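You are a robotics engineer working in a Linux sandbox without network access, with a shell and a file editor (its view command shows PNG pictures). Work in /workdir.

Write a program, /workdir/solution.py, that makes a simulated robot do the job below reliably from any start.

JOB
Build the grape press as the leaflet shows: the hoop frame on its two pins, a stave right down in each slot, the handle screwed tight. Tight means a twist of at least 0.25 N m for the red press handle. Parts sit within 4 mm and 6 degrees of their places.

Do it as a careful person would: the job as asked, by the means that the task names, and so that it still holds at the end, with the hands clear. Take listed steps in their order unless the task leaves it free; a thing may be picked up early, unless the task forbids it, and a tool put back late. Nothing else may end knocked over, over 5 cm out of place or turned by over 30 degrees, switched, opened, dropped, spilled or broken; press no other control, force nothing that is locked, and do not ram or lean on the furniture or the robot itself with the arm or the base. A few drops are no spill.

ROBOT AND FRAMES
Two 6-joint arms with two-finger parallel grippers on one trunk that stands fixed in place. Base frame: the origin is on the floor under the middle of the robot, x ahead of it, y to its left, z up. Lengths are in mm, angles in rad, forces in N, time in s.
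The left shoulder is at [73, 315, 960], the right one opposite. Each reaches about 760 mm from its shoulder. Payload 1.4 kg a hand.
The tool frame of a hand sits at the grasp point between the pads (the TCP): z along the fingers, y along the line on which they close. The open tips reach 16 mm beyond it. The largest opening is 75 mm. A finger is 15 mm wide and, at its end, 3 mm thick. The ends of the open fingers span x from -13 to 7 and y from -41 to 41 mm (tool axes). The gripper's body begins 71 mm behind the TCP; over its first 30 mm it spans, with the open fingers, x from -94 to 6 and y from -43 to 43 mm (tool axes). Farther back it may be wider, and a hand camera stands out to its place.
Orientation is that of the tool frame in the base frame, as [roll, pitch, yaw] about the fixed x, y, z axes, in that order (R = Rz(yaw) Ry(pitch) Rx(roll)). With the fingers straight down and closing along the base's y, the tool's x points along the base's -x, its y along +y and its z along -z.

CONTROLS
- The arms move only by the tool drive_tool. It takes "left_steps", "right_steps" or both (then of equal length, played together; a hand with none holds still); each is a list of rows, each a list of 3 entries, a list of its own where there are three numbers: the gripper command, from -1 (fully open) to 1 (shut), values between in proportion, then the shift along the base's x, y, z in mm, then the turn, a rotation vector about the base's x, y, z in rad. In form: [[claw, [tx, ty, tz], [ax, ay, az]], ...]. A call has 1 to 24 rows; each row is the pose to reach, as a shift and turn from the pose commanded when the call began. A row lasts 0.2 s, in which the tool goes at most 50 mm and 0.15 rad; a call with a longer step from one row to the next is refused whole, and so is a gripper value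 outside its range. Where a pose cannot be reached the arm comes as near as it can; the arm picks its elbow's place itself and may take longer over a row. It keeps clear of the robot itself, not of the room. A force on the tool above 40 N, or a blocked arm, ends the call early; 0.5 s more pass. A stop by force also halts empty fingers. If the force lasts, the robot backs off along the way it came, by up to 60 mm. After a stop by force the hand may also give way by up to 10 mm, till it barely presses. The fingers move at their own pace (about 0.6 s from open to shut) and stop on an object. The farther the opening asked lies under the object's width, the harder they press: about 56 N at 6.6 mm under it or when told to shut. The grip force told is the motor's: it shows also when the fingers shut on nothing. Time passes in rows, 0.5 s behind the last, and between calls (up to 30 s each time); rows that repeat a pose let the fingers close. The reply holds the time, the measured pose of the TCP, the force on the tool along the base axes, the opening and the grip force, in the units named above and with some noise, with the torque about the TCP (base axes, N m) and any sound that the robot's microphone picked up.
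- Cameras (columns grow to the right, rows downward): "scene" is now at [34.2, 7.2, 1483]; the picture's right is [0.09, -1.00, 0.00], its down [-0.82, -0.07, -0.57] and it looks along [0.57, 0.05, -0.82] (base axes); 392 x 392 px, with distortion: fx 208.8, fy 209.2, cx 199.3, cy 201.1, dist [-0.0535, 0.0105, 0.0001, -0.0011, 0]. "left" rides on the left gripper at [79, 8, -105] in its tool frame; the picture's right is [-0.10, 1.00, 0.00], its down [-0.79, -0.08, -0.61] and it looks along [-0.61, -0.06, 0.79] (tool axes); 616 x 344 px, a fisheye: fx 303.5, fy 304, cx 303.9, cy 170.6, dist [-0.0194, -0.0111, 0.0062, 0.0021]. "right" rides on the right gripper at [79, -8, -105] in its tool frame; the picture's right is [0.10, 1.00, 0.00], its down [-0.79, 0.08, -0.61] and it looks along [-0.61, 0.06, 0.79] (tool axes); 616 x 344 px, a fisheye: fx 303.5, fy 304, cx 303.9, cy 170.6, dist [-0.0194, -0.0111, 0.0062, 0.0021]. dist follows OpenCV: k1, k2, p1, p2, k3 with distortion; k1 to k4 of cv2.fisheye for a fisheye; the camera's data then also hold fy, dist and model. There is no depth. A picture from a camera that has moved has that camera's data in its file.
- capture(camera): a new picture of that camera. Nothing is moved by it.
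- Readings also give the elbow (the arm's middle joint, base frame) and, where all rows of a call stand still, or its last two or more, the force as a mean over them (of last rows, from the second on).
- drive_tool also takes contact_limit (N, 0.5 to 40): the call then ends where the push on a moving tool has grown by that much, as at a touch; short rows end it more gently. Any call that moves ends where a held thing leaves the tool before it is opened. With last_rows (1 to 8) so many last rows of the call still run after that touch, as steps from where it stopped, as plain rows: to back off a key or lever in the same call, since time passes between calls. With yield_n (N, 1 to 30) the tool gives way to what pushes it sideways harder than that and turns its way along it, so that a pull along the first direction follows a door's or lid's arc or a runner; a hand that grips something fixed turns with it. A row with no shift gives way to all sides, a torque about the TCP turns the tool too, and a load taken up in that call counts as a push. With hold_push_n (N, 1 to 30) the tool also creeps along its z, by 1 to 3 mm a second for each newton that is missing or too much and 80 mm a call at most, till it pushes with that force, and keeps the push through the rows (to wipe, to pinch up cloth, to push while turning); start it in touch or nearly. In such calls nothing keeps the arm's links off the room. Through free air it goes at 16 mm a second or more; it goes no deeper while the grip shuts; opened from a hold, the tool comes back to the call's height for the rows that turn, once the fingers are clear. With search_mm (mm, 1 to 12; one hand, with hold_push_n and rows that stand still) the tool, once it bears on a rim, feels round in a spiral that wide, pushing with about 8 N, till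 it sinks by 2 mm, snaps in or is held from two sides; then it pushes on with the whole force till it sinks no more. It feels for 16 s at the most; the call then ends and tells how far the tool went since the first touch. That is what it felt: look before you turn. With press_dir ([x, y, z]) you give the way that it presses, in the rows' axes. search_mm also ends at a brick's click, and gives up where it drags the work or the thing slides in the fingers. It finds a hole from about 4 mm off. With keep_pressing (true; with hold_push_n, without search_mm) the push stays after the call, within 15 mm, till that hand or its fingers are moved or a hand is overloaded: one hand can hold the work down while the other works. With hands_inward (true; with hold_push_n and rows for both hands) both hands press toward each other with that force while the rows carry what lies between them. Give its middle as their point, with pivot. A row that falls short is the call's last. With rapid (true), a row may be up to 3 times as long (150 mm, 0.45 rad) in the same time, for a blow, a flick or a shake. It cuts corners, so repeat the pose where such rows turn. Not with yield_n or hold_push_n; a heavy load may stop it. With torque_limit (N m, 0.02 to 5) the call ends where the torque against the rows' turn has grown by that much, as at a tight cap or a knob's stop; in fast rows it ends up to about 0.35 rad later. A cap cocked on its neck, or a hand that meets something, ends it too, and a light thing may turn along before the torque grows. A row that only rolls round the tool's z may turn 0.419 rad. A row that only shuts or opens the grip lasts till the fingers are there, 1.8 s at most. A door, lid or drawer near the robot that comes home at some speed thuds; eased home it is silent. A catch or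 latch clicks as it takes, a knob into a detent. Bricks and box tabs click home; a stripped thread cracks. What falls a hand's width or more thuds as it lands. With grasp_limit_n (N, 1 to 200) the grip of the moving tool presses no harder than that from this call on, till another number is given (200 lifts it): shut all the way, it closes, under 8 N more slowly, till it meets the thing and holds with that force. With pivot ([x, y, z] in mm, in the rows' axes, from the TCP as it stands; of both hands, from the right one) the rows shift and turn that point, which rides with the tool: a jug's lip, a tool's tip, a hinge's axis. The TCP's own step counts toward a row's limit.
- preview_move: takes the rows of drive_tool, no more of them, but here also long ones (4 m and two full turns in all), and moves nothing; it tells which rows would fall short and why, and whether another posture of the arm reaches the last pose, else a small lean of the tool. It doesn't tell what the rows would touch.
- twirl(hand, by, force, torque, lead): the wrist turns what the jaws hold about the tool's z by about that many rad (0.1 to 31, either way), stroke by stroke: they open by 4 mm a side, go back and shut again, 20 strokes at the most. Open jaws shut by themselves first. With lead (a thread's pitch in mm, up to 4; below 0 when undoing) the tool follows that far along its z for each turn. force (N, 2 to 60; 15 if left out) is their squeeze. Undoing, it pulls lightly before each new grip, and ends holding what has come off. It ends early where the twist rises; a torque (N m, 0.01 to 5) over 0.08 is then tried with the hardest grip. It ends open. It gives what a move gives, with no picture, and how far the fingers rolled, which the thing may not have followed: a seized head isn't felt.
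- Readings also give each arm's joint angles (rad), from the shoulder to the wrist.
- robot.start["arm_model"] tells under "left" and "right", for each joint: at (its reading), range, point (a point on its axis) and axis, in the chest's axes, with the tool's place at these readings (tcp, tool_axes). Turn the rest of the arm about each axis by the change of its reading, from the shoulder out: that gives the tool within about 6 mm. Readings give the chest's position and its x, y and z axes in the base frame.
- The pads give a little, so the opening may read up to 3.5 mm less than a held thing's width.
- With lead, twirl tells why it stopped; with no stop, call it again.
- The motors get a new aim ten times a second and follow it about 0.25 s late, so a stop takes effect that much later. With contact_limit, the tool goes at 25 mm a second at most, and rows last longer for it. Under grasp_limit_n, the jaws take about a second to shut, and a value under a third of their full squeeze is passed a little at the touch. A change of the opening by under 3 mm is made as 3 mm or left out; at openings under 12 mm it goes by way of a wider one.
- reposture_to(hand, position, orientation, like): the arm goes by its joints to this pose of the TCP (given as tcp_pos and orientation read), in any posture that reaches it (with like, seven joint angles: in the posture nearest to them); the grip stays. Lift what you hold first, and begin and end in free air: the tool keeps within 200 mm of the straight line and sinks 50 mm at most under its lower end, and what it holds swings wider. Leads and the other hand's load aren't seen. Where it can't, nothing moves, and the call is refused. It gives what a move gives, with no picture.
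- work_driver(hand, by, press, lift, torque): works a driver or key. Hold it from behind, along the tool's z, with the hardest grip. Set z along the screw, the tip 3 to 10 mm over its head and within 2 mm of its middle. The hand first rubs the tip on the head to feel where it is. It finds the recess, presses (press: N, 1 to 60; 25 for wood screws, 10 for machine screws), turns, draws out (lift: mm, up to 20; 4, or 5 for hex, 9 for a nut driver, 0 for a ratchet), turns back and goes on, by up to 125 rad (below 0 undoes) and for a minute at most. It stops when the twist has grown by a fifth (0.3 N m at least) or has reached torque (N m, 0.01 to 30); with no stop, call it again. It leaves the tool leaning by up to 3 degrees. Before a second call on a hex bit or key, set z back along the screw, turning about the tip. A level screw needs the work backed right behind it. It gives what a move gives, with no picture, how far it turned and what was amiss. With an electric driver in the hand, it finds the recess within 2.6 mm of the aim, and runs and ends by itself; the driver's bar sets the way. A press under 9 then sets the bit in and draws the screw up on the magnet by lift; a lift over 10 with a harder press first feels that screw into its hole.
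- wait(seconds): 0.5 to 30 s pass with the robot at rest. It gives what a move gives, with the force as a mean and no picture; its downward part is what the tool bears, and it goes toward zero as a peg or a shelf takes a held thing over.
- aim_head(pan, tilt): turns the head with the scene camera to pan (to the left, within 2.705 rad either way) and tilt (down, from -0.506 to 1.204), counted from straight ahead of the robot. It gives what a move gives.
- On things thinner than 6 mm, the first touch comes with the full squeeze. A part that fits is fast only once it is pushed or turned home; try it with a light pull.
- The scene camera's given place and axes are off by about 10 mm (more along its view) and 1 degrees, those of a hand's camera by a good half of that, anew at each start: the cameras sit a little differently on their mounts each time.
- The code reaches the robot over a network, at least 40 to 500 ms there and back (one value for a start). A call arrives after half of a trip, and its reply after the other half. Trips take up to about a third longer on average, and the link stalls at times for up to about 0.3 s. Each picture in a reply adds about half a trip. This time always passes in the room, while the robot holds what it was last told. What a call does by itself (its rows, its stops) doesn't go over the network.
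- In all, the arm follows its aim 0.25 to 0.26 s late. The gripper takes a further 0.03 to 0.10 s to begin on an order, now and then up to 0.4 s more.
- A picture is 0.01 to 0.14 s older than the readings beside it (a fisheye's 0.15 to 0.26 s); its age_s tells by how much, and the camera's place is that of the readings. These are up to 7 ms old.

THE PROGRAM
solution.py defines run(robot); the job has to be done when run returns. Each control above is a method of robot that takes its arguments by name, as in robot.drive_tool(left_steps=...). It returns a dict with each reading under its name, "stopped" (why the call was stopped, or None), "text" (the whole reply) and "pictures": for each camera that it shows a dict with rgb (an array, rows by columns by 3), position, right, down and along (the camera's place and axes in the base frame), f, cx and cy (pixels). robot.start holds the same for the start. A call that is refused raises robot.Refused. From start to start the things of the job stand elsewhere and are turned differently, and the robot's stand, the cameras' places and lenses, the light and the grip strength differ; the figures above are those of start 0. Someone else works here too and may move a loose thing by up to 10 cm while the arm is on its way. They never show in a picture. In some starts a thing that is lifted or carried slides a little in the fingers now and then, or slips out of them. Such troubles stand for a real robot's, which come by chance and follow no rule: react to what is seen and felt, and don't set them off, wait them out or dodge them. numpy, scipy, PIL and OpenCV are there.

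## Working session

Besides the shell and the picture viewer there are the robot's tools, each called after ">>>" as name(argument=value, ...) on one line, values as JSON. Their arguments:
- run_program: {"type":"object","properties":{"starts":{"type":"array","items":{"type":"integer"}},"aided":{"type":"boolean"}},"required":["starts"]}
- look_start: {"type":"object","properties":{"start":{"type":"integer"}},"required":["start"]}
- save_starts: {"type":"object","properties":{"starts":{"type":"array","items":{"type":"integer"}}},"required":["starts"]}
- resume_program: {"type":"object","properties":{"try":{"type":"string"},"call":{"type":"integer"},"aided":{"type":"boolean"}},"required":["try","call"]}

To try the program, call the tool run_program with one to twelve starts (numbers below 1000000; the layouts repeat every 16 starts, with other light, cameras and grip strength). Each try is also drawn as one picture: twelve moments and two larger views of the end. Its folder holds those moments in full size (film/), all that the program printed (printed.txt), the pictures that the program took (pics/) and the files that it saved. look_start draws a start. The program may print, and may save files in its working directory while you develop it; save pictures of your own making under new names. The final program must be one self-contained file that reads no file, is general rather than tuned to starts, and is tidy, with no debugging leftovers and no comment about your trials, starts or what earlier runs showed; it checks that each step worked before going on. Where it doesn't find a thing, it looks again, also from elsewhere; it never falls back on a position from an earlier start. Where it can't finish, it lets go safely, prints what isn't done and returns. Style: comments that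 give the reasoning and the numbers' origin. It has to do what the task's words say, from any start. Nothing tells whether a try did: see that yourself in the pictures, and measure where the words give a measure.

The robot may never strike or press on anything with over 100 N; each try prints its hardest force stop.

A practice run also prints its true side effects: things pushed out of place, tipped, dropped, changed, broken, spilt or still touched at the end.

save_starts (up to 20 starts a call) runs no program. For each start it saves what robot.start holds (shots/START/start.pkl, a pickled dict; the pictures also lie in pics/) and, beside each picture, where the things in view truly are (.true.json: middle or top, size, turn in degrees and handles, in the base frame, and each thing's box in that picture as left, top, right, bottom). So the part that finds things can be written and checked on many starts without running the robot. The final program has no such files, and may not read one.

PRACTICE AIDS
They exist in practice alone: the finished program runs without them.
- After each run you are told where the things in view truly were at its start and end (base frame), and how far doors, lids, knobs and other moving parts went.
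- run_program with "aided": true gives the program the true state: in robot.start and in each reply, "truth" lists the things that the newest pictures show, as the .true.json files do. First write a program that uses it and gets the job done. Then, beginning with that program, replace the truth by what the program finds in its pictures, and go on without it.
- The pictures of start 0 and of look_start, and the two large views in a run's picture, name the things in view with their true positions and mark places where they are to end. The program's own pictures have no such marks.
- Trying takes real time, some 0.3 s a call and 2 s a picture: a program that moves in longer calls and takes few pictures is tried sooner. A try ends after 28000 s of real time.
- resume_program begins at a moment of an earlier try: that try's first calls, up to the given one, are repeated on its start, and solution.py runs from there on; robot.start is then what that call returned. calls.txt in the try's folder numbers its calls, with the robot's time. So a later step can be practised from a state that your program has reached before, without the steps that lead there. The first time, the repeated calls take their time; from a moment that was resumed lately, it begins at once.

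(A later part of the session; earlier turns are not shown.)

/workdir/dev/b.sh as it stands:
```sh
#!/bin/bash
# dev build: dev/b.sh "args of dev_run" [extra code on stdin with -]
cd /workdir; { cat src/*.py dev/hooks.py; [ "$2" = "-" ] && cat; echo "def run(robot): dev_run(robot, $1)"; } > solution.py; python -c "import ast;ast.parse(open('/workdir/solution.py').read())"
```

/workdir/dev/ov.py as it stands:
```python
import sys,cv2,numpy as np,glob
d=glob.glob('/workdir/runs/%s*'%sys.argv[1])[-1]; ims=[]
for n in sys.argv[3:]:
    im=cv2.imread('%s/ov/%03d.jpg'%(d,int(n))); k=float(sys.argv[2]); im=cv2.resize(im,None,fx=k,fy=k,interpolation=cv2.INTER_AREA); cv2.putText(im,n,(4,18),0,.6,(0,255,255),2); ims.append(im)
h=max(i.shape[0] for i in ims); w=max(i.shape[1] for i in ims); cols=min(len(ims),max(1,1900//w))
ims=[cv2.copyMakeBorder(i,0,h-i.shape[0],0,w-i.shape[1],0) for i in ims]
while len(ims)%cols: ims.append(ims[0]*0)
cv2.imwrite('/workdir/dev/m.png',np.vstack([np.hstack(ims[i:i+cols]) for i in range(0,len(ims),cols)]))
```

```bash
cd /workdir; cut -c1-200 runs/016_start7/log.txt | sed 's/  */ /g' | head -90
```

```text
 0.0 c0 ===== 0 survey
 31.1 c8 settle left 2 at [286.2 146.8 974.6] miss [ 0.2 0. -0.8] [2.4 4.4 1.6] lag [ 0.8 5.3 -2. 1.7 -0.2 0.9]
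 31.1 c9 look 1 left hand:0.87/100(9.6,1.0) base:0.88/516(15.0,2.0) fram:0.65/678(1.8,1.0) bloc:0.93/163(0.5,0.2) stra:0.85/199(1.4,0.1) bloc:0.92/146(0.2,0.4) bloc:0.94/163(0.2,0.7)
 46.5 c13 settle right 2 at [305.4 -59.3 971.4] miss [0.9 0.3 2.4] [ 8.7 -4.1 -0.6] lag [-2.9 -5.2 -2. -1.7 3.9 0.9]
 46.5 c14 look 2 right hand:0.93/98(2.7,0.4) base:0.89/502(27.3,3.5) rack:0.79/1044(1.4,0.5) bloc:0.98/66(2.1,0.2) stra:0.87/198(1.2,0.2)
 46.5 c14 ===== 1 strainer
 46.5 c14 grip strainer right hold [ 0. 0. 0. 7. 31.6 50. ] tilt 25 turns 12 132 0.3s
 52.1 c15 settle right 1 at [ 538.1 -161. 821.1] miss [-2.4 0.1 -1.6] [-3.1 6.5 1. ] lag [ 2.2 -0.3 5.8 1.7 -1.4 -0.8]
 52.1 c16 look 3 right base:0.84/135(3.2,0.2) stra:0.85/164(1.6,1.7)
 55.3 c17 settle right 1 at [ 535.8 -160.1 788.2] miss [-0. 0.2 0.3] [ 1.8 2.3 -0.8] lag [-0.3 0.6 -3.1 4.3 2. -1.3]
 55.3 c18 look 4 right base:0.75/121(0.4,0.1) stra:0.86/190(0.7,2.0)
 57.9 c19 settle right 1 at [ 533.9 -160.1 786.7] miss [1.7 0.7 1.8] [ 0.6 -7.8 0.3] lag [ 1. -2.4 -1.8 -3.3 -1.9 0.2]
 59.5 c20 slide [ -0. -0. -24.] short [-0.6 -1.3 -2.9] F [-0.2, -0.4, 1.5] lag [-1.4 5.7 1.2 -2.3 -2.4 -0.2]
 60.9 c21 grip 0.0 -> 29.1 at [ 537. -158.1 766.6]
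 62.9 c22 slide [ 0. 0. 55.] short [ 1.3 -0.4 2.3] F [0.6, 0.2, -1.2] lag [-0.5 -5.5 1.9 -3.9 -4.4 -4.7]
 62.9 c23 look 5 right base:0.82/138(1.3,0.2) stra:0.82/161(0.1,0.1)
 70.8 c25 settle right 2 at [419.8 55.5 956.8] miss [ 0.1 -0.1 -0.4] [-2.5 1.7 0.8] lag [-0.6 3.4 -5.7 4.7 0.6 1. ]
 70.8 c26 look 6 right base:0.84/87(3.0,0.2) rack:0.83/1163(1.5,0.1) fram:0.58/574(1.1,0.2) stra:0.81/161(0.0,0.1)
 73.6 c27 settle right 1 at [419.4 55.5 956.4] miss [0. 0. 0.1] [3.6 0.6 0.3] lag [-1. -2.6 4.6 -4.2 3.2 -0.3]
 75.6 c28 slide [ -0. -0. -26.] short [ 0.4 -0.4 -0.4] F [1.7, 2.5, -0.3] lag [ -0.9 -8. 16.4 -15.5 -0.2 -0.2]
 78.4 c29 slide [ -0. -0. -85.] short [ 0.1 -1.1 -8. ] F [0.5, -0.6, 4.9] lag [ -0.9 8.5 18.2 -24.5 -2.5 -2.3]
 78.4 c29 PRINT release 44.0 short [ 0.1 -1.1 -8. ]
 81.0 c31 grip 50.0 -> 50.2 at [417.8 59.1 853. ]
 83.4 c32 ===== 2 board
 83.4 c32 grip board right hold [ 0. 0. 0. 18.5 40. 58. ] tilt 25 turns 348 132 0.3s
 91.5 c34 settle right 2 at [ 484.1 -395.2 832.1] miss [-0.6 0.7 -1.1] [ 1. 0.7 -0.9] lag [ 1.2 0.1 4.7 -3.9 -0.1 -2.3]
 91.5 c35 look 7 right boar:0.89/199(2.4,0.1) coll:0.96/71(1.0,4.2)
 94.7 c36 settle right 1 at [ 484.3 -391.8 797.6] miss [-1.5 -0.7 -1.1] [-0.5 5.8 0.3] lag [-1.6 1.7 1.1 2.8 -1. 2.6]
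 94.7 c37 look 8 right boar:0.89/240(0.7,0.2) coll:0.96/89(0.7,3.8)
 97.3 c38 settle right 1 at [ 482.6 -392.7 796.7] miss [ 0.4 0.3 -0.1] [-1.4 -3.1 -0.7] lag [ 1.5 -0.6 2.7 -5.3 -1.7 -1.6]
 98.9 c39 slide [ -0. -0. -20.5] short [-0.8 -0.4 -1.4] F [-0.3, -0.2, 0.5] lag [ 0.1 2. 3.5 -4.7 -3.9 -2.2]
 100.8 c40 grip 0.0 -> 38.7 at [ 483.8 -391.9 777.4]
 102.8 c41 slide [ 0. 0. 55.] short [ 1.5 -1.5 2.6] F [-0.3, 0.0, -2.4] lag [-2. -1.5 -8.8 7.1 -2.4 -2.9]
 102.8 c42 look 9 right coll:0.94/77(1.1,0.2) boar:0.84/229(0.1,0.4)
 113.2 c44 settle right 2 at [418.2 53.7 966.6] miss [0.6 1. 0.6] [ 1.6 -6.7 2.8] lag [ 1.6 1.4 -4.3 -2.9 -2.9 2. ]
 113.2 c45 look 10 right rack:0.82/1135(0.2,0.0) fram:0.56/501(0.3,0.2) boar:0.85/227(0.1,0.0)
 116.0 c46 settle right 1 at [418.6 54.5 967.3] miss [ 0.1 0.1 -0.1] [-3.1 -4.4 -2.3] lag [ 2.1 -0.1 0.7 -1.4 -6.7 -1.7]
 118.1 c47 slide [ -0. -0. -26.] short [ 0.1 -1. -1. ] F [1.9, 1.2, -1.1] lag [ 0.5 -2.2 7.2 -3.8 -6.3 -1.3]
 121.1 c48 slide [ -0. -0. -95.] short [ 0.9 -2.1 -6.4] F [-0.4, 0.0, 3.7] lag [-4.6 11.9 3.8 -6.8 0.9 -2.4]
 121.1 c48 PRINT release 12.0 short [ 0.9 -2.1 -6.4]
 123.6 c50 grip 58.0 -> 57.6 at [417.2 57.3 852.2]
 126.1 c51 ===== 3 block 1
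 126.1 c51 grip block right hold [ 0. 0. 0. 5. 34. 48.] tilt 25 turns 0 180 0.1s
 133.4 c53 settle right 2 at [ 259.5 -175. 818.8] miss [-1.7 -1. -1.3] [-1.1 6.2 4.2] lag [-2.1 2.2 3.6 1.4 4.3 5.2]
 133.4 c54 look 11 right base:0.89/262(2.5,0.2) bloc:1.00/108(1.9,0.3) bloc:0.95/163(1.5,0.1) bloc:0.94/163(0.4,0.0) coll:0.94/63(1.5,0.1)
 136.7 c55 settle right 1 at [ 257.3 -175.1 784.5] miss [ 0.2 -0.2 0. ] [ 4.5 2.1 -4.2] lag [-4.8 -0.3 0.1 -0.5 4.7 -0.9]
 136.7 c56 look 12 right bloc:0.99/129(0.2,0.0) bloc:0.94/160(0.4,0.0) bloc:0.96/141(0.2,0.0) coll:0.90/39(0.2,0.0)
 139.4 c57 settle right 1 at [ 257. -175.7 783.8] miss [0.3 0.4 0.8] [ 2.3 -3.1 0.1] lag [ 0.5 -4.8 0.8 0. 0.2 -0.5]
 141.0 c58 slide [ -0. -0. -22.] short [-0.5 -0. -1.7] F [0.4, 0.0, 0.9] lag [ 1.2 10.1 -0.7 -5.8 -0.3 -1.8]
 142.4 c59 grip 0.0 -> 33.3 at [ 257.2 -175.4 763.7]
 144.4 c60 slide [ 0. 0. 55.] short [ 0.1 1.1 -0.5] F [-0.6, 0.7, -1.6] lag [ 4.3 3.7 -0.5 -5. -1. -4.2]
 144.4 c61 look 13 right base:0.88/257(1.2,0.1) bloc:0.96/163(0.5,0.1) bloc:0.94/163(0.2,0.0) coll:0.95/58(0.1,0.0) bloc:0.92/106(0.4,0.1)
 153.5 c63 settle right 2 at [421.7 51. 954.3] miss [ 0. 1.6 -1.1] [ 3.7 -2.7 -0.5] lag [ 1.4 -0.8 5.4 -10.2 -0.7 -2.6]
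 153.5 c64 look 14 right base:0.84/211(1.2,0.1) rack:0.80/332(0.6,0.1) fram:0.60/528(0.6,0.3) bloc:0.92/106(0.2,0.2)
 156.4 c65 settle right 1 at [423.3 53.5 953.1] miss [-1.8 -0.8 0.2] [-2.7 2. 0.4] lag [ 1.7 -6.6 10.3 -0.7 -1.1 -1.1]
 158.5 c66 slide [ -0. -0. -26.] short [-0.1 -0.2 0.6] F [1.4, 1.9, 0.1] lag [ 0.4 -0.9 -1. 1.6 -1.3 -1.2]
 161.1 c67 slide [ -0. -0. -77.] short [ 0.5 -0.9 -4.4] F [-0.8, 0.3, 0.6] lag [-1.2 9.3 -0.1 -2.8 -2. -1. ]
 161.1 c67 PRINT release 0.0 short [ 0.5 -0.9 -4.4]
 163.7 c69 grip 48.0 -> 48.3 at [420.4 53.6 851.9]
 165.9 c70 ===== 4 block 2
 165.9 c70 grip block right hold [ 0. 0. 0. 5. 34. 48.] tilt 25 turns 0 0 0.1s
 173.2 c72 settle right 2 at [ 344.2 -190.2 818.4] miss [-1.1 -1.2 -1. ] [-6.2 7.5 -3.9] lag [-0.3 3.6 -1.4 5.9 -4.5 -2.8]
 173.2 c73 look 15 right base:0.80/358(0.4,0.1) bloc:1.00/92(0.5,0.1) bloc:0.97/144(0.3,0.1) coll:0.95/59(0.5,0.0)
 176.5 c74 settle right 1 at [ 343.4 -191.5 784.8] miss [-0.4 -0.3 -0.4] [ 0. 0.9 -1.7] lag [-0.9 0.6 1.8 -1.9 0.3 -1. ]
 176.5 c75 look 16 right bloc:0.95/129(0.5,0.1) bloc:0.95/104(0.3,0.0) coll:0.90/73(0.5,0.1)
 179.1 c76 settle right 1 at [ 343. -191.6 784.5] miss [-0.2 -0.2 -0. ] [-2.4 0.2 0.4] lag [ 0.9 -0. -0.3 1.4 -2.2 0.2]
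 180.7 c77 slide [ -0. -0. -22.] short [-0.9 -0.8 -1.3] F [-0.1, 0.5, 0.3] lag [-0.7 3.2 3.6 -4.9 -1.3 -0.7]
 182.1 c78 grip 0.0 -> 33.3 at [ 343.8 -191.1 763.7]
 184.1 c79 slide [ 0. 0. 55.] short [2.2 0.4 1.3] F [-0.1, -0.5, -1.8] lag [ 0.3 2.4 -9.7 5.6 -2.1 -1.4]
 184.1 c80 look 17 right bloc:0.95/129(0.6,0.1) coll:0.90/69(0.2,0.0) bloc:0.93/107(0.1,0.2)
 194.3 c82 settle right 2 at [417.1 57.3 953.5] miss [0.4 0.1 0.1] [-1.6 -1.2 -0.1] lag [-0.1 2.9 -5.7 2.6 -2.3 0.4]
 194.3 c83 look 18 right base:0.77/209(0.5,0.2) fram:0.57/1003(0.5,0.0) coll:0.97/39(1.1,0.1) bloc:0.95/107(0.1,0.2)
 197.1 c84 settle right 1 at [417.7 57.6 955.9] miss [-0.2 -0.1 -2.1] [-3.7 3.6 3.7] lag [-0. 3. 2.5 -1.5 1.4 3.5]
 199.1 c85 slide [ -0. -0. -26.] short [-0.1 -0.1 1.1] F [1.8, 1.7, 0.7] lag [-0.9 -1.2 -2.7 2.8 3.5 5.1]
 201.3 c86 slide [ -0. -0. -58.] short [ 0.3 -1. -4.2] F [0.0, -0.5, 0.3] lag [-2.3 8.8 -0.1 -1. 2.4 2.3]
 201.3 c86 PRINT release 1.0 short [ 0.3 -1. -4.2]
 204.0 c88 grip 48.0 -> 48.3 at [417.1 57.8 872.4]
 206.0 c89 ===== 5 block 3
 206.0 c89 grip block right hold [ 0. 0. 0. 5. 34. 48.] tilt 25 turns 0 0 0.1s
 216.5 c91 settle right 2 at [ 423.1 -141.2 818.2] miss [-1.3 -0.2 -0.9] [3.2 1.8 4.1] lag [-0.8 -1.3 6.5 -2.8 4.1 4.6]
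 216.5 c92 look 19 right base:0.76/373(0.6,0.1) bloc:0.99/98(0.4,0.0)
 219.8 c93 settle right 1 at [ 421.2 -142. 784.5] miss [ 0.5 0.4 -0.2] [-1.2 -0.9 -1. ] lag [ 0.9 1.6 -2.1 -0.7 -1.4 -1.9]
 219.8 c94 look 20 right base:0.77/192(0.5,0.0) bloc:0.98/129(0.1,0.0)
 222.4 c95 settle right 1 at [ 422.3 -141. 784. ] miss [-0.6 -0.4 0.3] [-1.1 1.5 2.7] lag [-0.3 -1. 0.2 4. -0.1 3.5]
 224.0 c96 slide [ -0. -0. -22.] short [-1. -0.9 -2.1] F [-0.1, 1.1, 0.7] lag [-0.9 3.8 3.8 -3.7 -1. 0.8]
 225.4 c97 grip 0.0 -> 33.3 at [ 422.8 -140.5 764.4]
 227.4 c98 slide [ 0. 0. 55.] short [2.4 0.4 3. ] F [0.2, -0.3, -1.9] lag [-1.1 -6. -3.3 -1.3 -0.9 -3.7]
 227.4 c99 look 21 right base:0.78/284(0.7,0.1) bloc:0.90/107(0.4,0.3)
 235.3 c101 settle right 2 at [421.2 53.2 953.6] miss [0.3 0.1 1.1] [ 0.8 -2.4 2.6] lag [-0.5 -0.1 -4.9 3.4 1.1 3.1]
 235.3 c102 look 22 right base:0.57/201(0.6,0.2) rack:0.74/344(0.8,0.1) fram:0.58/532(0.5,0.1) bloc:0.88/107(0.1,0.2)
```

```bash
cd /workdir
cut -c1-200 runs/016_start7/log.txt | sed 's/  */ /g' | tail -n +97; python dev/ov.py 016 .5 6 10 14 23 25 26 27 28 22
```

```text
 260.6 c111 settle left 1 at [400.7 332.2 952.3] miss [ 0.4 0.2 -0.6] [ 1.7 1.1 -0.9] lag [-0.4 2.6 -0.8 -0.8 1.7 -0.9]
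 260.6 c112 look 23 left hand:0.93/100(0.1,0.3) fram:0.52/1056(2.7,0.2) base:0.77/648(2.6,0.4)
 260.6 c112 grip frame left hold [ 0.5 -34. 58.9 63. 16. 28. ] tilt 52 turns 180 0 0.3s
 268.8 c114 settle left 2 at [553.7 373.7 873.2] miss [-1.1 0. 0.2] [1.4 3. 3. ] lag [-0.1 -6.7 10.7 -5.1 3. 3.7]
 268.8 c115 look 24 left fram:0.76/546(4.6,0.8) base:0.78/626(0.9,0.1)
 271.9 c116 settle left 1 at [551.8 372.9 846.8] miss [1. 0.9 1.6] [ 1.8 -5.5 4.7] lag [ 1. -5.4 4. -9.1 0.1 5.9]
 271.9 c117 look 25 left fram:0.71/618(2.1,0.1)
 276.5 c119 settle left 2 at [554. 376.4 848.2] miss [-1. -1. 0.2] [-2.8 3.5 0.1] lag [-0.7 -2.5 4.2 1.4 -1.4 1.3]
 278.2 c120 slide [ -0. -0. -30.] short [-0.9 -0.7 -2.6] F [0.7, 0.0, 0.4] lag [-0.3 6.2 -1.1 3.4 -1.6 -5.6]
 279.7 c121 grip 0.0 -> 17.0 at [551.7 374.3 820.9]
 281.7 c122 slide [ 0. 0. 55.] short [0.4 1. 3.7] F [-1.1, -1.0, -4.9] lag [ -0.7 -11.1 2.6 -1.7 8.7 -2.1]
 281.7 c123 look 26 left base:0.64/323(3.2,0.3) fram:0.59/503(2.3,0.6)
 289.9 c125 settle left 2 at [ 476.6 98.6 1011.1] miss [-0.6 -0.9 1.9] [-2.2 -6.7 -0.1] lag [-2.3 -6.9 3.5 -5.3 0.1 3.7]
 289.9 c126 look 27 left coll:0.52/56(2.7,0.2) fram:0.62/505(0.1,0.1)
 292.5 c127 settle left 1 at [ 475.9 97.1 1010. ] miss [0.1 0.5 3. ] [-4. -7.4 0.2] lag [ 1.9 -6.6 1. -2.7 -2.4 0.1]
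 294.5 c128 slide [ -0. -0. -26.] short [ 0.8 -0.1 -2. ] F [-0.1, 0.7, -3.4] lag [ 0.6 1.9 7.7 -13.2 -1.5 -1.4]
 298.3 c129 slide [ -0. -0. -131.] short [-1.5 -1.5 -3.5] F [1.1, 0.5, -3.0] lag [ -3.6 6.4 6.5 -10.8 -4.5 -11.8]
 298.3 c129 PRINT release 0.0 short [-1.5 -1.5 -3.5]
 301.1 c131 grip 28.0 -> 27.8 at [477.8 101.1 855.9]
 303.9 c132 ===== end[ WARN:0@0.052] global loadsave.cpp:275 findDecoder imread_('/workdir/runs/016_start7/ov/028.jpg'): can't open/read file: check file path/integrity
Traceback (most recent call last):
  File "/workdir/dev/ov.py", line 4, in <module>
    im=cv2.imread('%s/ov/%03d.jpg'%(d,int(n))); k=float(sys.argv[2]); im=cv2.resize(im,None,fx=k,fy=k,interpolation=cv2.INTER_AREA); cv2.putText(im,n,(4,18),0,.6,(0,255,255),2); ims.append(im)
                                                                         ~~~~~~~~~~^^^^^^^^^^^^^^^^^^^^^^^^^^^^^^^^^^^^^^^^^^^^^^^^
cv2.error: OpenCV(4.12.0) /io/opencv/modules/imgproc/src/resize.cpp:4208: error: (-215:Assertion failed) !ssize.empty() in function 'resize'
```

View /workdir/dev/m.png

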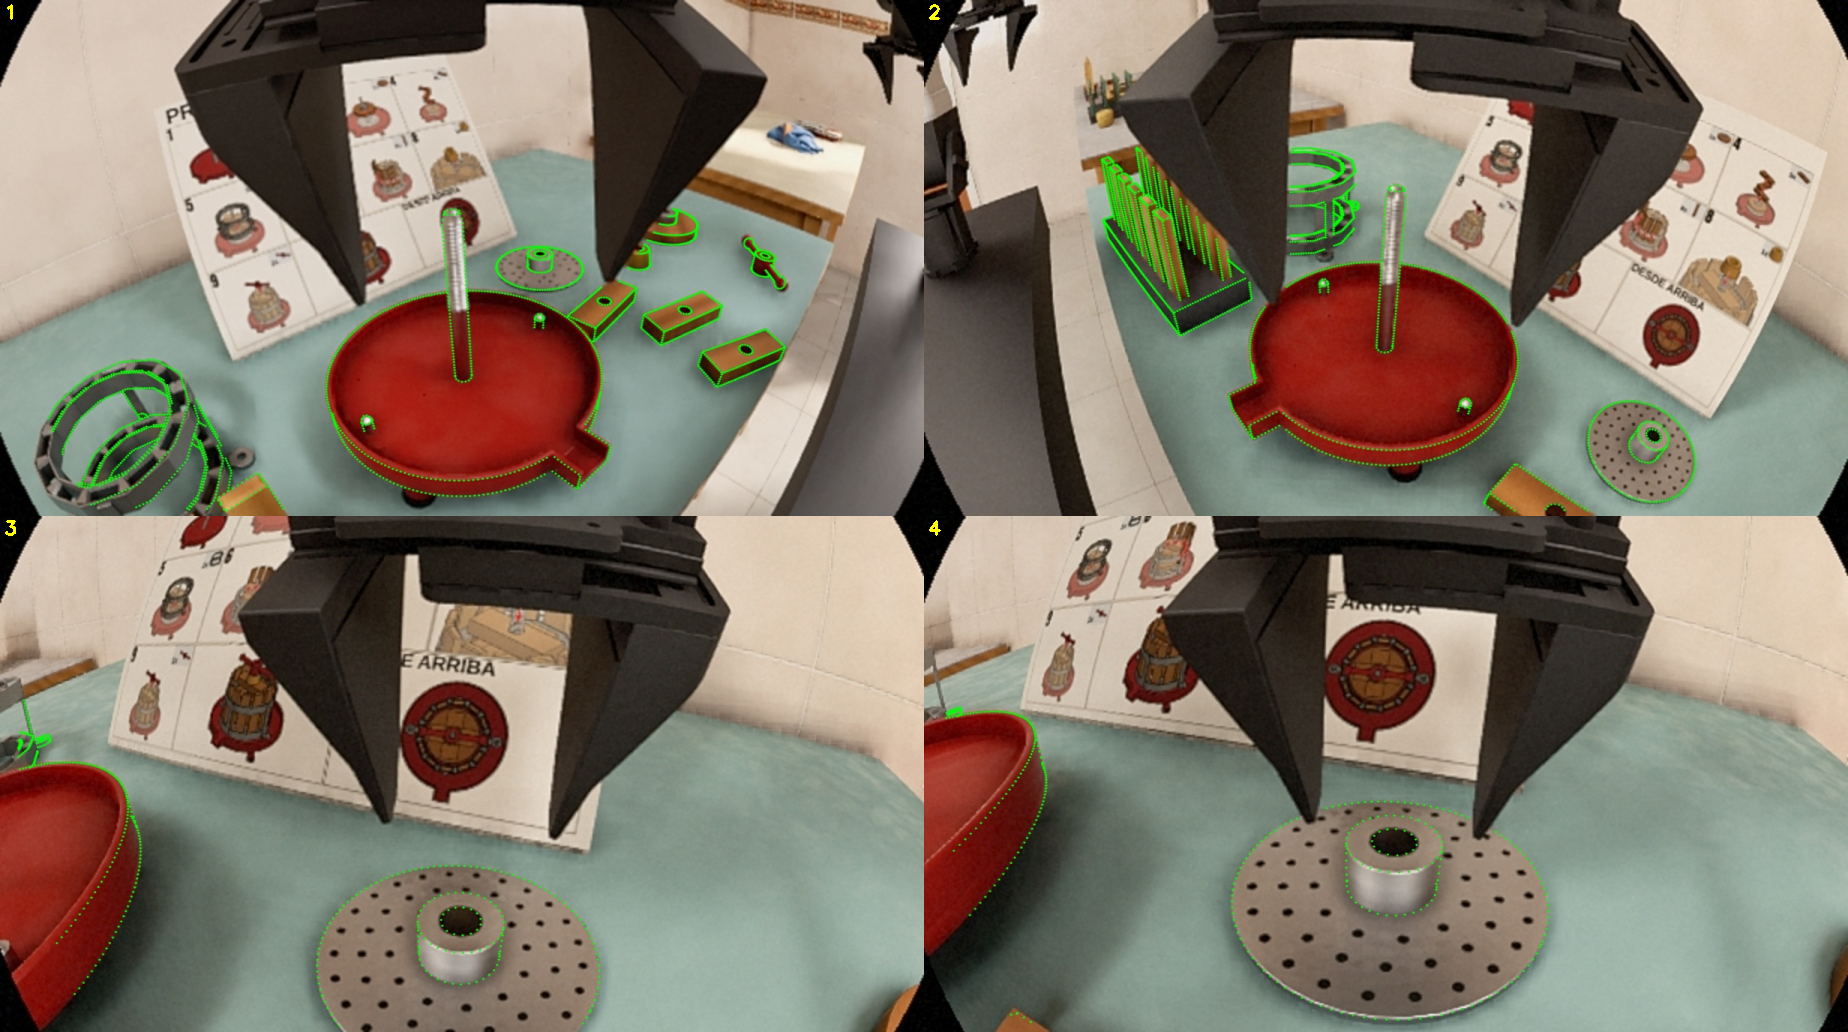

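```bash
cd /workdir && wc -l src/*.py dev/hooks.py && cat dev/b.sh && ls runs | tail
```

```text
  161 src/a_geom.py
  441 src/b_vision.py
  174 src/c_parts.py
  156 src/d_arm.py
  279 src/e_world.py
   91 src/f_plan.py
  180 src/g_hands.py
   51 src/h_job.py
   87 dev/hooks.py
 1620 total
#!/bin/bash
# dev build: dev/b.sh "args of dev_run" [extra code on stdin with -]
cd /workdir; { cat src/*.py dev/hooks.py; [ "$2" = "-" ] && cat; echo "def run(robot): dev_run(robot, $1)"; } > solution.py; python -c "import ast;ast.parse(open('/workdir/solution.py').read())"
011_start21
011_start22
011_start23
012_start25
012_start27
012_start28
013_start7
014_start7
015_start7
016_start7
```

```bash
cd /workdir && cat src/a_geom.py src/c_parts.py
```

```text
"""Builds the grape press in the leaflet's order: strainer, round board, three blocks crosswise, hoop frame,
twelve staves, collar, handle.

The arms are soft and their readings are degrees off, so the cameras lead. Every picture is matched against
the known shapes of the parts, and one Kalman filter keeps both the parts' places and each arm's errors.
The same softness gives forces: a joint that is commanded beyond where it can go pushes in proportion.

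Lengths are in mm, angles in rad, forces in N. The world frame is the robot's base frame. A part's own frame
has its origin in the middle of its underside, z up. Sizes were measured in close pictures of the parts.
"""
import functools
import itertools
from collections import Counter, namedtuple

import cv2
import numpy as np
from scipy.linalg import block_diag
from scipy.spatial import ConvexHull
from scipy.spatial.transform import Rotation

# ----------------------------------------------------------------------------------------------
# Poses (4 x 4 matrices) and the arms' kinematics
# ----------------------------------------------------------------------------------------------

TABLE_Z = 740.0
UP = np.array([0.0, 0.0, 1.0])
DOWN = np.diag([-1.0, 1.0, -1.0])  # the tool's axes with the fingers straight down, closing along y


def unit(v):
    v = np.asarray(v, float)
    return v / np.linalg.norm(v, axis=-1, keepdims=True)


def wrap(a, period=2 * np.pi):
    return (a + period / 2) % period - period / 2


def ramp(x, zero, one):
    return np.clip((x - zero) / (one - zero), 0.0, 1.0)


def rot_x(a):
    c, s = np.cos(a), np.sin(a)
    return np.array([[1, 0, 0], [0, c, -s], [0, s, c]])


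def rot_y(a):
    c, s = np.cos(a), np.sin(a)
    return np.array([[c, 0, s], [0, 1, 0], [-s, 0, c]])


def rot_z(a):
    c, s = np.cos(a), np.sin(a)
    return np.array([[c, -s, 0], [s, c, 0], [0, 0, 1]])


def expm(v):
    return cv2.Rodrigues(np.array(v, float))[0]


def logm(R):
    return Rotation.from_matrix(R).as_rotvec()


def pose(R, p):
    T = np.eye(4)
    T[:3, :3], T[:3, 3] = R, p
    return T


def upright(x, y, z, yaw=0.0):
    return pose(rot_z(yaw), [x, y, z])


def inv(T):
    return pose(T[:3, :3].T, -T[:3, :3].T @ T[:3, 3])


def apply(T, P):
    return np.asarray(P, float) @ T[:3, :3].T + T[:3, 3]


def shifted(T, by):
    return pose(T[:3, :3], T[:3, 3] + by)


def moved(T, step):
    """T shifted by step[:3] and turned about its own origin by step[3:] (world axes)."""
    return pose(expm(step[3:]) @ T[:3, :3], T[:3, 3] + step[:3])


def step_between(A, B):
    """The step that moves A to B."""
    return np.r_[B[:3, 3] - A[:3, 3], logm(B[:3, :3] @ A[:3, :3].T)]


def bearing(v):
    return np.arctan2(v[1], v[0])


def toward(angle):
    return np.array([np.cos(angle), np.sin(angle), 0.0])


def tool_axes(heading, tilt):
    """Fingers that lean from straight down by tilt, tips toward the heading, and close level across it.

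    The camera is then behind and under them."""
    return rot_z(heading) @ rot_y(-tilt) @ DOWN


# The links, from robot.start["arm_model"]. The joints are: azimuth, shoulder, elbow, wrist pitch, wrist yaw, roll.
ARM_AXIS = {'left': np.array([60.0, 300.0, 0.0]), 'right': np.array([60.0, -300.0, 0.0])}
SHOULDER = np.array([20.0, 0.0, 960.0])  # from the foot of the arm's upright axis
UPPER_ARM, FOREARM, FOREARM_BEND = 264.0, np.hypot(245.0, 60.0), np.arctan2(60.0, 245.0)
WRIST_LINK = 74.0
WRIST = np.array([-44.0, 0.0, -166.3])  # where the last two axes meet, in the tool frame
LOWEST = np.array([-2.5, -1.5, FOREARM_BEND + 0.22, -1.53, -1.53, -2.05])  # the elbow keeps a little bend
HIGHEST = np.array([2.5, 2.0, 3.0, 1.53, 1.53, 2.05])


def links(side, q):
    """The elbow's and the wrist pitch joint's places, and the tool's pose."""
    azimuth, shoulder, elbow, pitch, yaw, roll = q
    turn, lean = rot_z(azimuth), shoulder + elbow + pitch - np.pi
    first = SHOULDER + rot_y(shoulder)[:, 2] * UPPER_ARM
    second = first + rot_y(shoulder + elbow - FOREARM_BEND)[:, 2] * FOREARM
    third = second - rot_y(lean)[:, 2] * WRIST_LINK
    first, second, third = ARM_AXIS[side] + np.array([first, second, third]) @ turn.T
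    R = turn @ rot_y(lean) @ rot_x(yaw) @ rot_z(roll) @ DOWN
    return first, second, pose(R, third - R @ WRIST)


def forward(side, q):
    return links(side, q)[2]


def joints_for(side, T):
    """The joint angles for a tool pose. Beyond reach, the elbow comes out straight."""
    wrist = apply(T, WRIST) - ARM_AXIS[side]
    azimuth = bearing(wrist)
    M = rot_z(-azimuth) @ T[:3, :3] @ DOWN
    lean, yaw, roll = np.arctan2(M[0, 2], M[2, 2]), -np.arcsin(np.clip(M[1, 2], -1, 1)), np.arctan2(M[1, 0], M[1, 1])
    out = np.hypot(wrist[0], wrist[1]) + WRIST_LINK * np.sin(lean) - SHOULDER[0]
    up = wrist[2] + WRIST_LINK * np.cos(lean) - SHOULDER[2]
    bend = np.arccos(np.clip((out ** 2 + up ** 2 - UPPER_ARM ** 2 - FOREARM ** 2) / (2 * UPPER_ARM * FOREARM), -1, 1))
    shoulder = np.arctan2(out, up) - np.arctan2(FOREARM * np.sin(bend), UPPER_ARM + FOREARM * np.cos(bend))
    elbow = bend + FOREARM_BEND
    return np.array([azimuth, shoulder, elbow, lean + np.pi - shoulder - elbow, yaw, roll])


def leeway(q):
    """How far the nearest joint is from its limit."""
    return min(np.min(q - LOWEST), np.min(HIGHEST - q))


def slopes(function, x):
    """The steps of a pose per unit of each entry of x, as columns."""
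    T = function(x)
    return np.array([step_between(T, function(x + 1e-4 * e)) for e in np.eye(len(x))]).T / 1e-4


# ----------------------------------------------------------------------------------------------
# The parts and the hand
# ----------------------------------------------------------------------------------------------

PAN_RADIUS, PAN_FLOOR, PAN_RIM = 112.0, 35.0, 47.0  # the base's frame has x along the pins and the spout at -y
SPINDLE_TOP, PIN_AT, PIN_TOP = 180.0, 91.6, 53.0
FRAME_INNER, FRAME_OUTER, FRAME_TOP, SLOT_AT = 60.0, 76.0, 84.0, 68.0  # a twelve-sided ring, a slot in each side
STAVE_WIDTH, STAVE_THICKNESS, STAVE_LENGTH = 26.0, 10.0, 115.0
HANDLE_ARM, HANDLE_ARM_Z = 56.0, 15.4
POCKETS = [upright(42.0 * (i - 2.5), 52.0 * (j - 0.5), 5.0) for j in range(2) for i in range(6)]  # in the rack's frame
OPEN = 75.0
WEIGHTS = {'strainer': 1.0, 'board': 1.3, 'block': 0.4, 'frame': 4.0, 'stave': 0.2, 'collar': 1.4, 'handle': 1.2}


def rectangle(half_x, half_y, x=0.0, y=0.0):
    return np.array([[x - half_x, y - half_y], [x + half_x, y - half_y], [x + half_x, y + half_y], [x - half_x, y + half_y]])


def turned(outline, angle):
    return np.asarray(outline, float) @ rot_z(angle)[:2, :2].T


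def yaws(step_deg, span_deg):
    return np.radians(np.arange(0.0, span_deg, step_deg))


def base_shape():
    shape = Shape('red', (32.0, 45.0), yaws(10, 360))
    low, spout = 27.0, 16.5
    start, end = -np.pi / 2 + 0.17, 1.5 * np.pi - 0.17  # the wall is open at the spout
    for z in (low, PAN_RIM):
        shape.circle(PAN_RADIUS, z, start=start, end=end)
    shape.cone(PAN_RADIUS, low, PAN_RADIUS, PAN_RIM, rims=(False, False), hides=False)
    shape.cone(PAN_RADIUS, low, PAN_RADIUS, PAN_FLOOR, rims=(False, False))
    angles = np.linspace(start, end, 21)
    for a, b in zip(angles, angles[1:]):
        wall = [r * toward(t)[:2] for r in (PAN_RADIUS - 4.0, PAN_RADIUS) for t in (a, b)]
        shape.prism(wall, low, PAN_RIM, edges=False)
    shape.prism(rectangle(spout, 14.0, y=-122.0), 30.0, PAN_FLOOR, edges=False)
    shape.line([-spout, -136.0, 30.0], [spout, -136.0, 30.0])
    for side in (-1, 1):
        shape.prism(rectangle(1.5, 12.0, side * (spout - 1.5), -124.0), 30.0, PAN_RIM, edges=False)
        corners = [[side * spout, y, z] for y, z in ((-112, 30), (-136, 30), (-136, PAN_RIM), (-112, PAN_RIM))]
        for a, b in zip(corners, corners[1:]):
            shape.line(a, b)
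        pin = (side * PIN_AT, 0.0)
        shape.cone(4.0, PAN_FLOOR, 4.0, PIN_TOP - 6.0, pin, rims=(False, True))
        shape.cone(4.0, PIN_TOP - 6.0, 0.5, PIN_TOP, pin, rims=(False, False))
    shape.cone(6.8, PAN_FLOOR, 6.8, SPINDLE_TOP - 7.0, rims=(True, False))
    shape.cone(6.8, SPINDLE_TOP - 7.0, 5.0, SPINDLE_TOP, rims=(False, True))
    return shape


def ring_shape():
    shape = Shape('iron', (78.0,))
    half = np.tan(np.pi / 12)
    for k, angle in enumerate(yaws(30, 360)):
        side = turned([[r, r * half * s] for r, s in ((FRAME_INNER, -1), (FRAME_OUTER, -1), (FRAME_OUTER, 1), (FRAME_INNER, 1))], angle)
        slot = turned([[62.2, -13.7], [62.2, 13.7]], angle)
        for low, high in ((0.0, 17.5), (66.0, FRAME_TOP)):
            shape.prism(side, low, high, edges=False)
            for z in (low, high):
                shape.line([*side[1], z], [*side[2], z])
                shape.line([*side[3], z], [*side[0], z])
            shape.line([*slot[0], high], [*slot[1], high])
        if k % 3 == 0:
            post = turned(rectangle(1.7, 6.0, FRAME_OUTER + 1.7), angle)
            shape.prism(post, 0.0, 81.0, edges=False)
            for corner in post[1:3]:
                shape.line([*corner, 17.5], [*corner, 66.0])
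    return shape


def with_lugs(shape):
    for side in (-1, 1):
        shape.cone(11.1, 0.0, 11.1, 5.0, (side * PIN_AT, 0.0))
        shape.circle(4.3, 5.0, (side * PIN_AT, 0.0))
    return shape


def disc_shape(stuff, thickness, hub, height, hole):
    shape = Shape(stuff, (1.0, thickness - 1.0))
    shape.cone(56.0, 0.0, 56.0, thickness, rims=(thickness > 5.0, True))
    shape.cone(hub, thickness, hub, height)
    shape.circle(hole, height)
    return shape


def block_shape():
    shape = Shape('wood', (2.0, 16.0), yaws(10, 180))
    shape.prism(rectangle(48.0, 17.0), 0.0, 18.0)
    shape.circle(7.7, 18.0)
    return shape


def collar_shape():
    shape = Shape('brass', (15.0, 3.0))
    shape.cone(20.0, 0.0, 15.6, 22.0)
    shape.circle(7.7, 22.0)
    return shape


def handle_shape():
    shape = Shape('red', (HANDLE_ARM_Z, HANDLE_ARM_Z + 3.0), yaws(6, 180))
    hub, rod, ball = 15.5, 5.3, 7.9
    shape.cone(hub, 0.0, hub, 25.0)
    shape.circle(7.1, 25.0)
    for side in (-1, 1):
        root, neck, end = (np.array([side * r, 0.0, HANDLE_ARM_Z]) for r in (hub, HANDLE_ARM - ball, HANDLE_ARM))
        shape.rounds.append((root, neck, rod, rod))
        shape.solid([p + rod * rot_x(a)[:, 1] for p in (root, end) for a in yaws(60, 360)])
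        shape.balls.append((end, ball))
        shape.solid(end + 0.65 * ball * np.array(list(itertools.product((-1, 1), repeat=3))))
    return shape


def box_shape(stuff, length, width, height):
    shape = Shape(stuff)
    shape.prism(rectangle(length / 2, width / 2), 0.0, height)
    return shape


def full_rack_shape():
    """The dark rack is best found by the block of staves that stand in it."""
    shape = Shape('wood', (105.0, 70.0), yaws(4, 180), crowded=True)
    shape.prism(rectangle(118.0, 31.0), 30.0, 120.0, edges=False)
    return shape


SHAPES = {'base': base_shape(), 'frame': with_lugs(ring_shape()), 'ring': ring_shape(), 'block': block_shape(), 'collar': collar_shape(),
          'strainer': disc_shape('steel', 3.4, 15.8, 22.0, 7.3), 'board': disc_shape('wood', 15.4, 20.0, 30.0, 7.7),
          'handle': handle_shape(), 'stave': box_shape('wood', STAVE_WIDTH, STAVE_THICKNESS, STAVE_LENGTH),
          'rack': box_shape('iron', 262.0, 90.6, 30.0), 'full rack': full_rack_shape(), 'lugs': with_lugs(Shape('iron'))}

# A finger in the tool frame: at each z, its thickness and the x of its back edge. Its front is at x = 7.
FINGER = np.array([[16.0, 2.3, -6.8], [-10.8, 7.1, -25.1], [-50.0, 22.3, -51.8], [-62.0, 22.3, -60.0]])
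CAMERA = np.array([79.0, 0.0, -105.0])
PINCH = np.array([-1.5, 0.0, 8.0])  # the spot of the pads that takes things: near the tips, for the parts are low


@functools.cache
def hand_shape(width):
    shape = Shape('black')
    for side in (-1, 1):
        inner = side * width / 2
        sections = [[[x, inner + side * t, z] for x in (7.0, back) for t in (0.0, thickness)] for z, thickness, back in FINGER]
        for a, b in zip(sections, sections[1:]):
            shape.solid(a + b)
            shape.line(a[1], b[1])
        tip = sections[0]
        shape.line(tip[0], tip[1])
        shape.line(tip[0], tip[2])
        shape.line(tip[2], [-41.6, inner, -35.0])
    shape.prism(rectangle(52.0, 62.0, -43.0), -100.0, -60.0, edges=False)
    shape.prism(rectangle(48.0, 45.0, -44.0), -215.0, -100.0, edges=False)
    return shape


@functools.cache
def hand_spheres(width):
    """Rows of x, y, z and radius that wrap the hand, for keeping it clear of things."""
    rows = []
    for z in np.r_[16.0, np.arange(11.0, -70.0, -7.0)]:
        thickness, back = (np.interp(-z, -FINGER[:, 0], FINGER[:, k]) for k in (1, 2))
        rows += [[x, side * (width / 2 + t), z, 0.0] for x in np.linspace(7.0, back, int((7.0 - back) / 8.0) + 2)
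                 for side in (-1, 1) for t in (0.0, thickness)]
    # The gripper's body as the task gives it, and somewhat wider farther back; the camera (a 30 mm cube) on its arm.
    for z, half in ((-79.0, 38.0), (-93.0, 42.0), (-110.0, 44.0), (-130.0, 40.0)):
        rows += [[x, y, z, 8.0] for x in np.linspace(-86.0, -2.0, 9) for y in np.linspace(-half, half, 9)
                 if z > -80.0 or x in (-86.0, -2.0) or abs(y) == half]
    rows += [[86.0, y, -115.0, 23.0] for y in (-8.0, 8.0)] + [[x, 0.0, -135.0, 18.0] for x in (15.0, 35.0, 55.0)]
    return np.array(rows + [[*WRIST, 45.0]])
```

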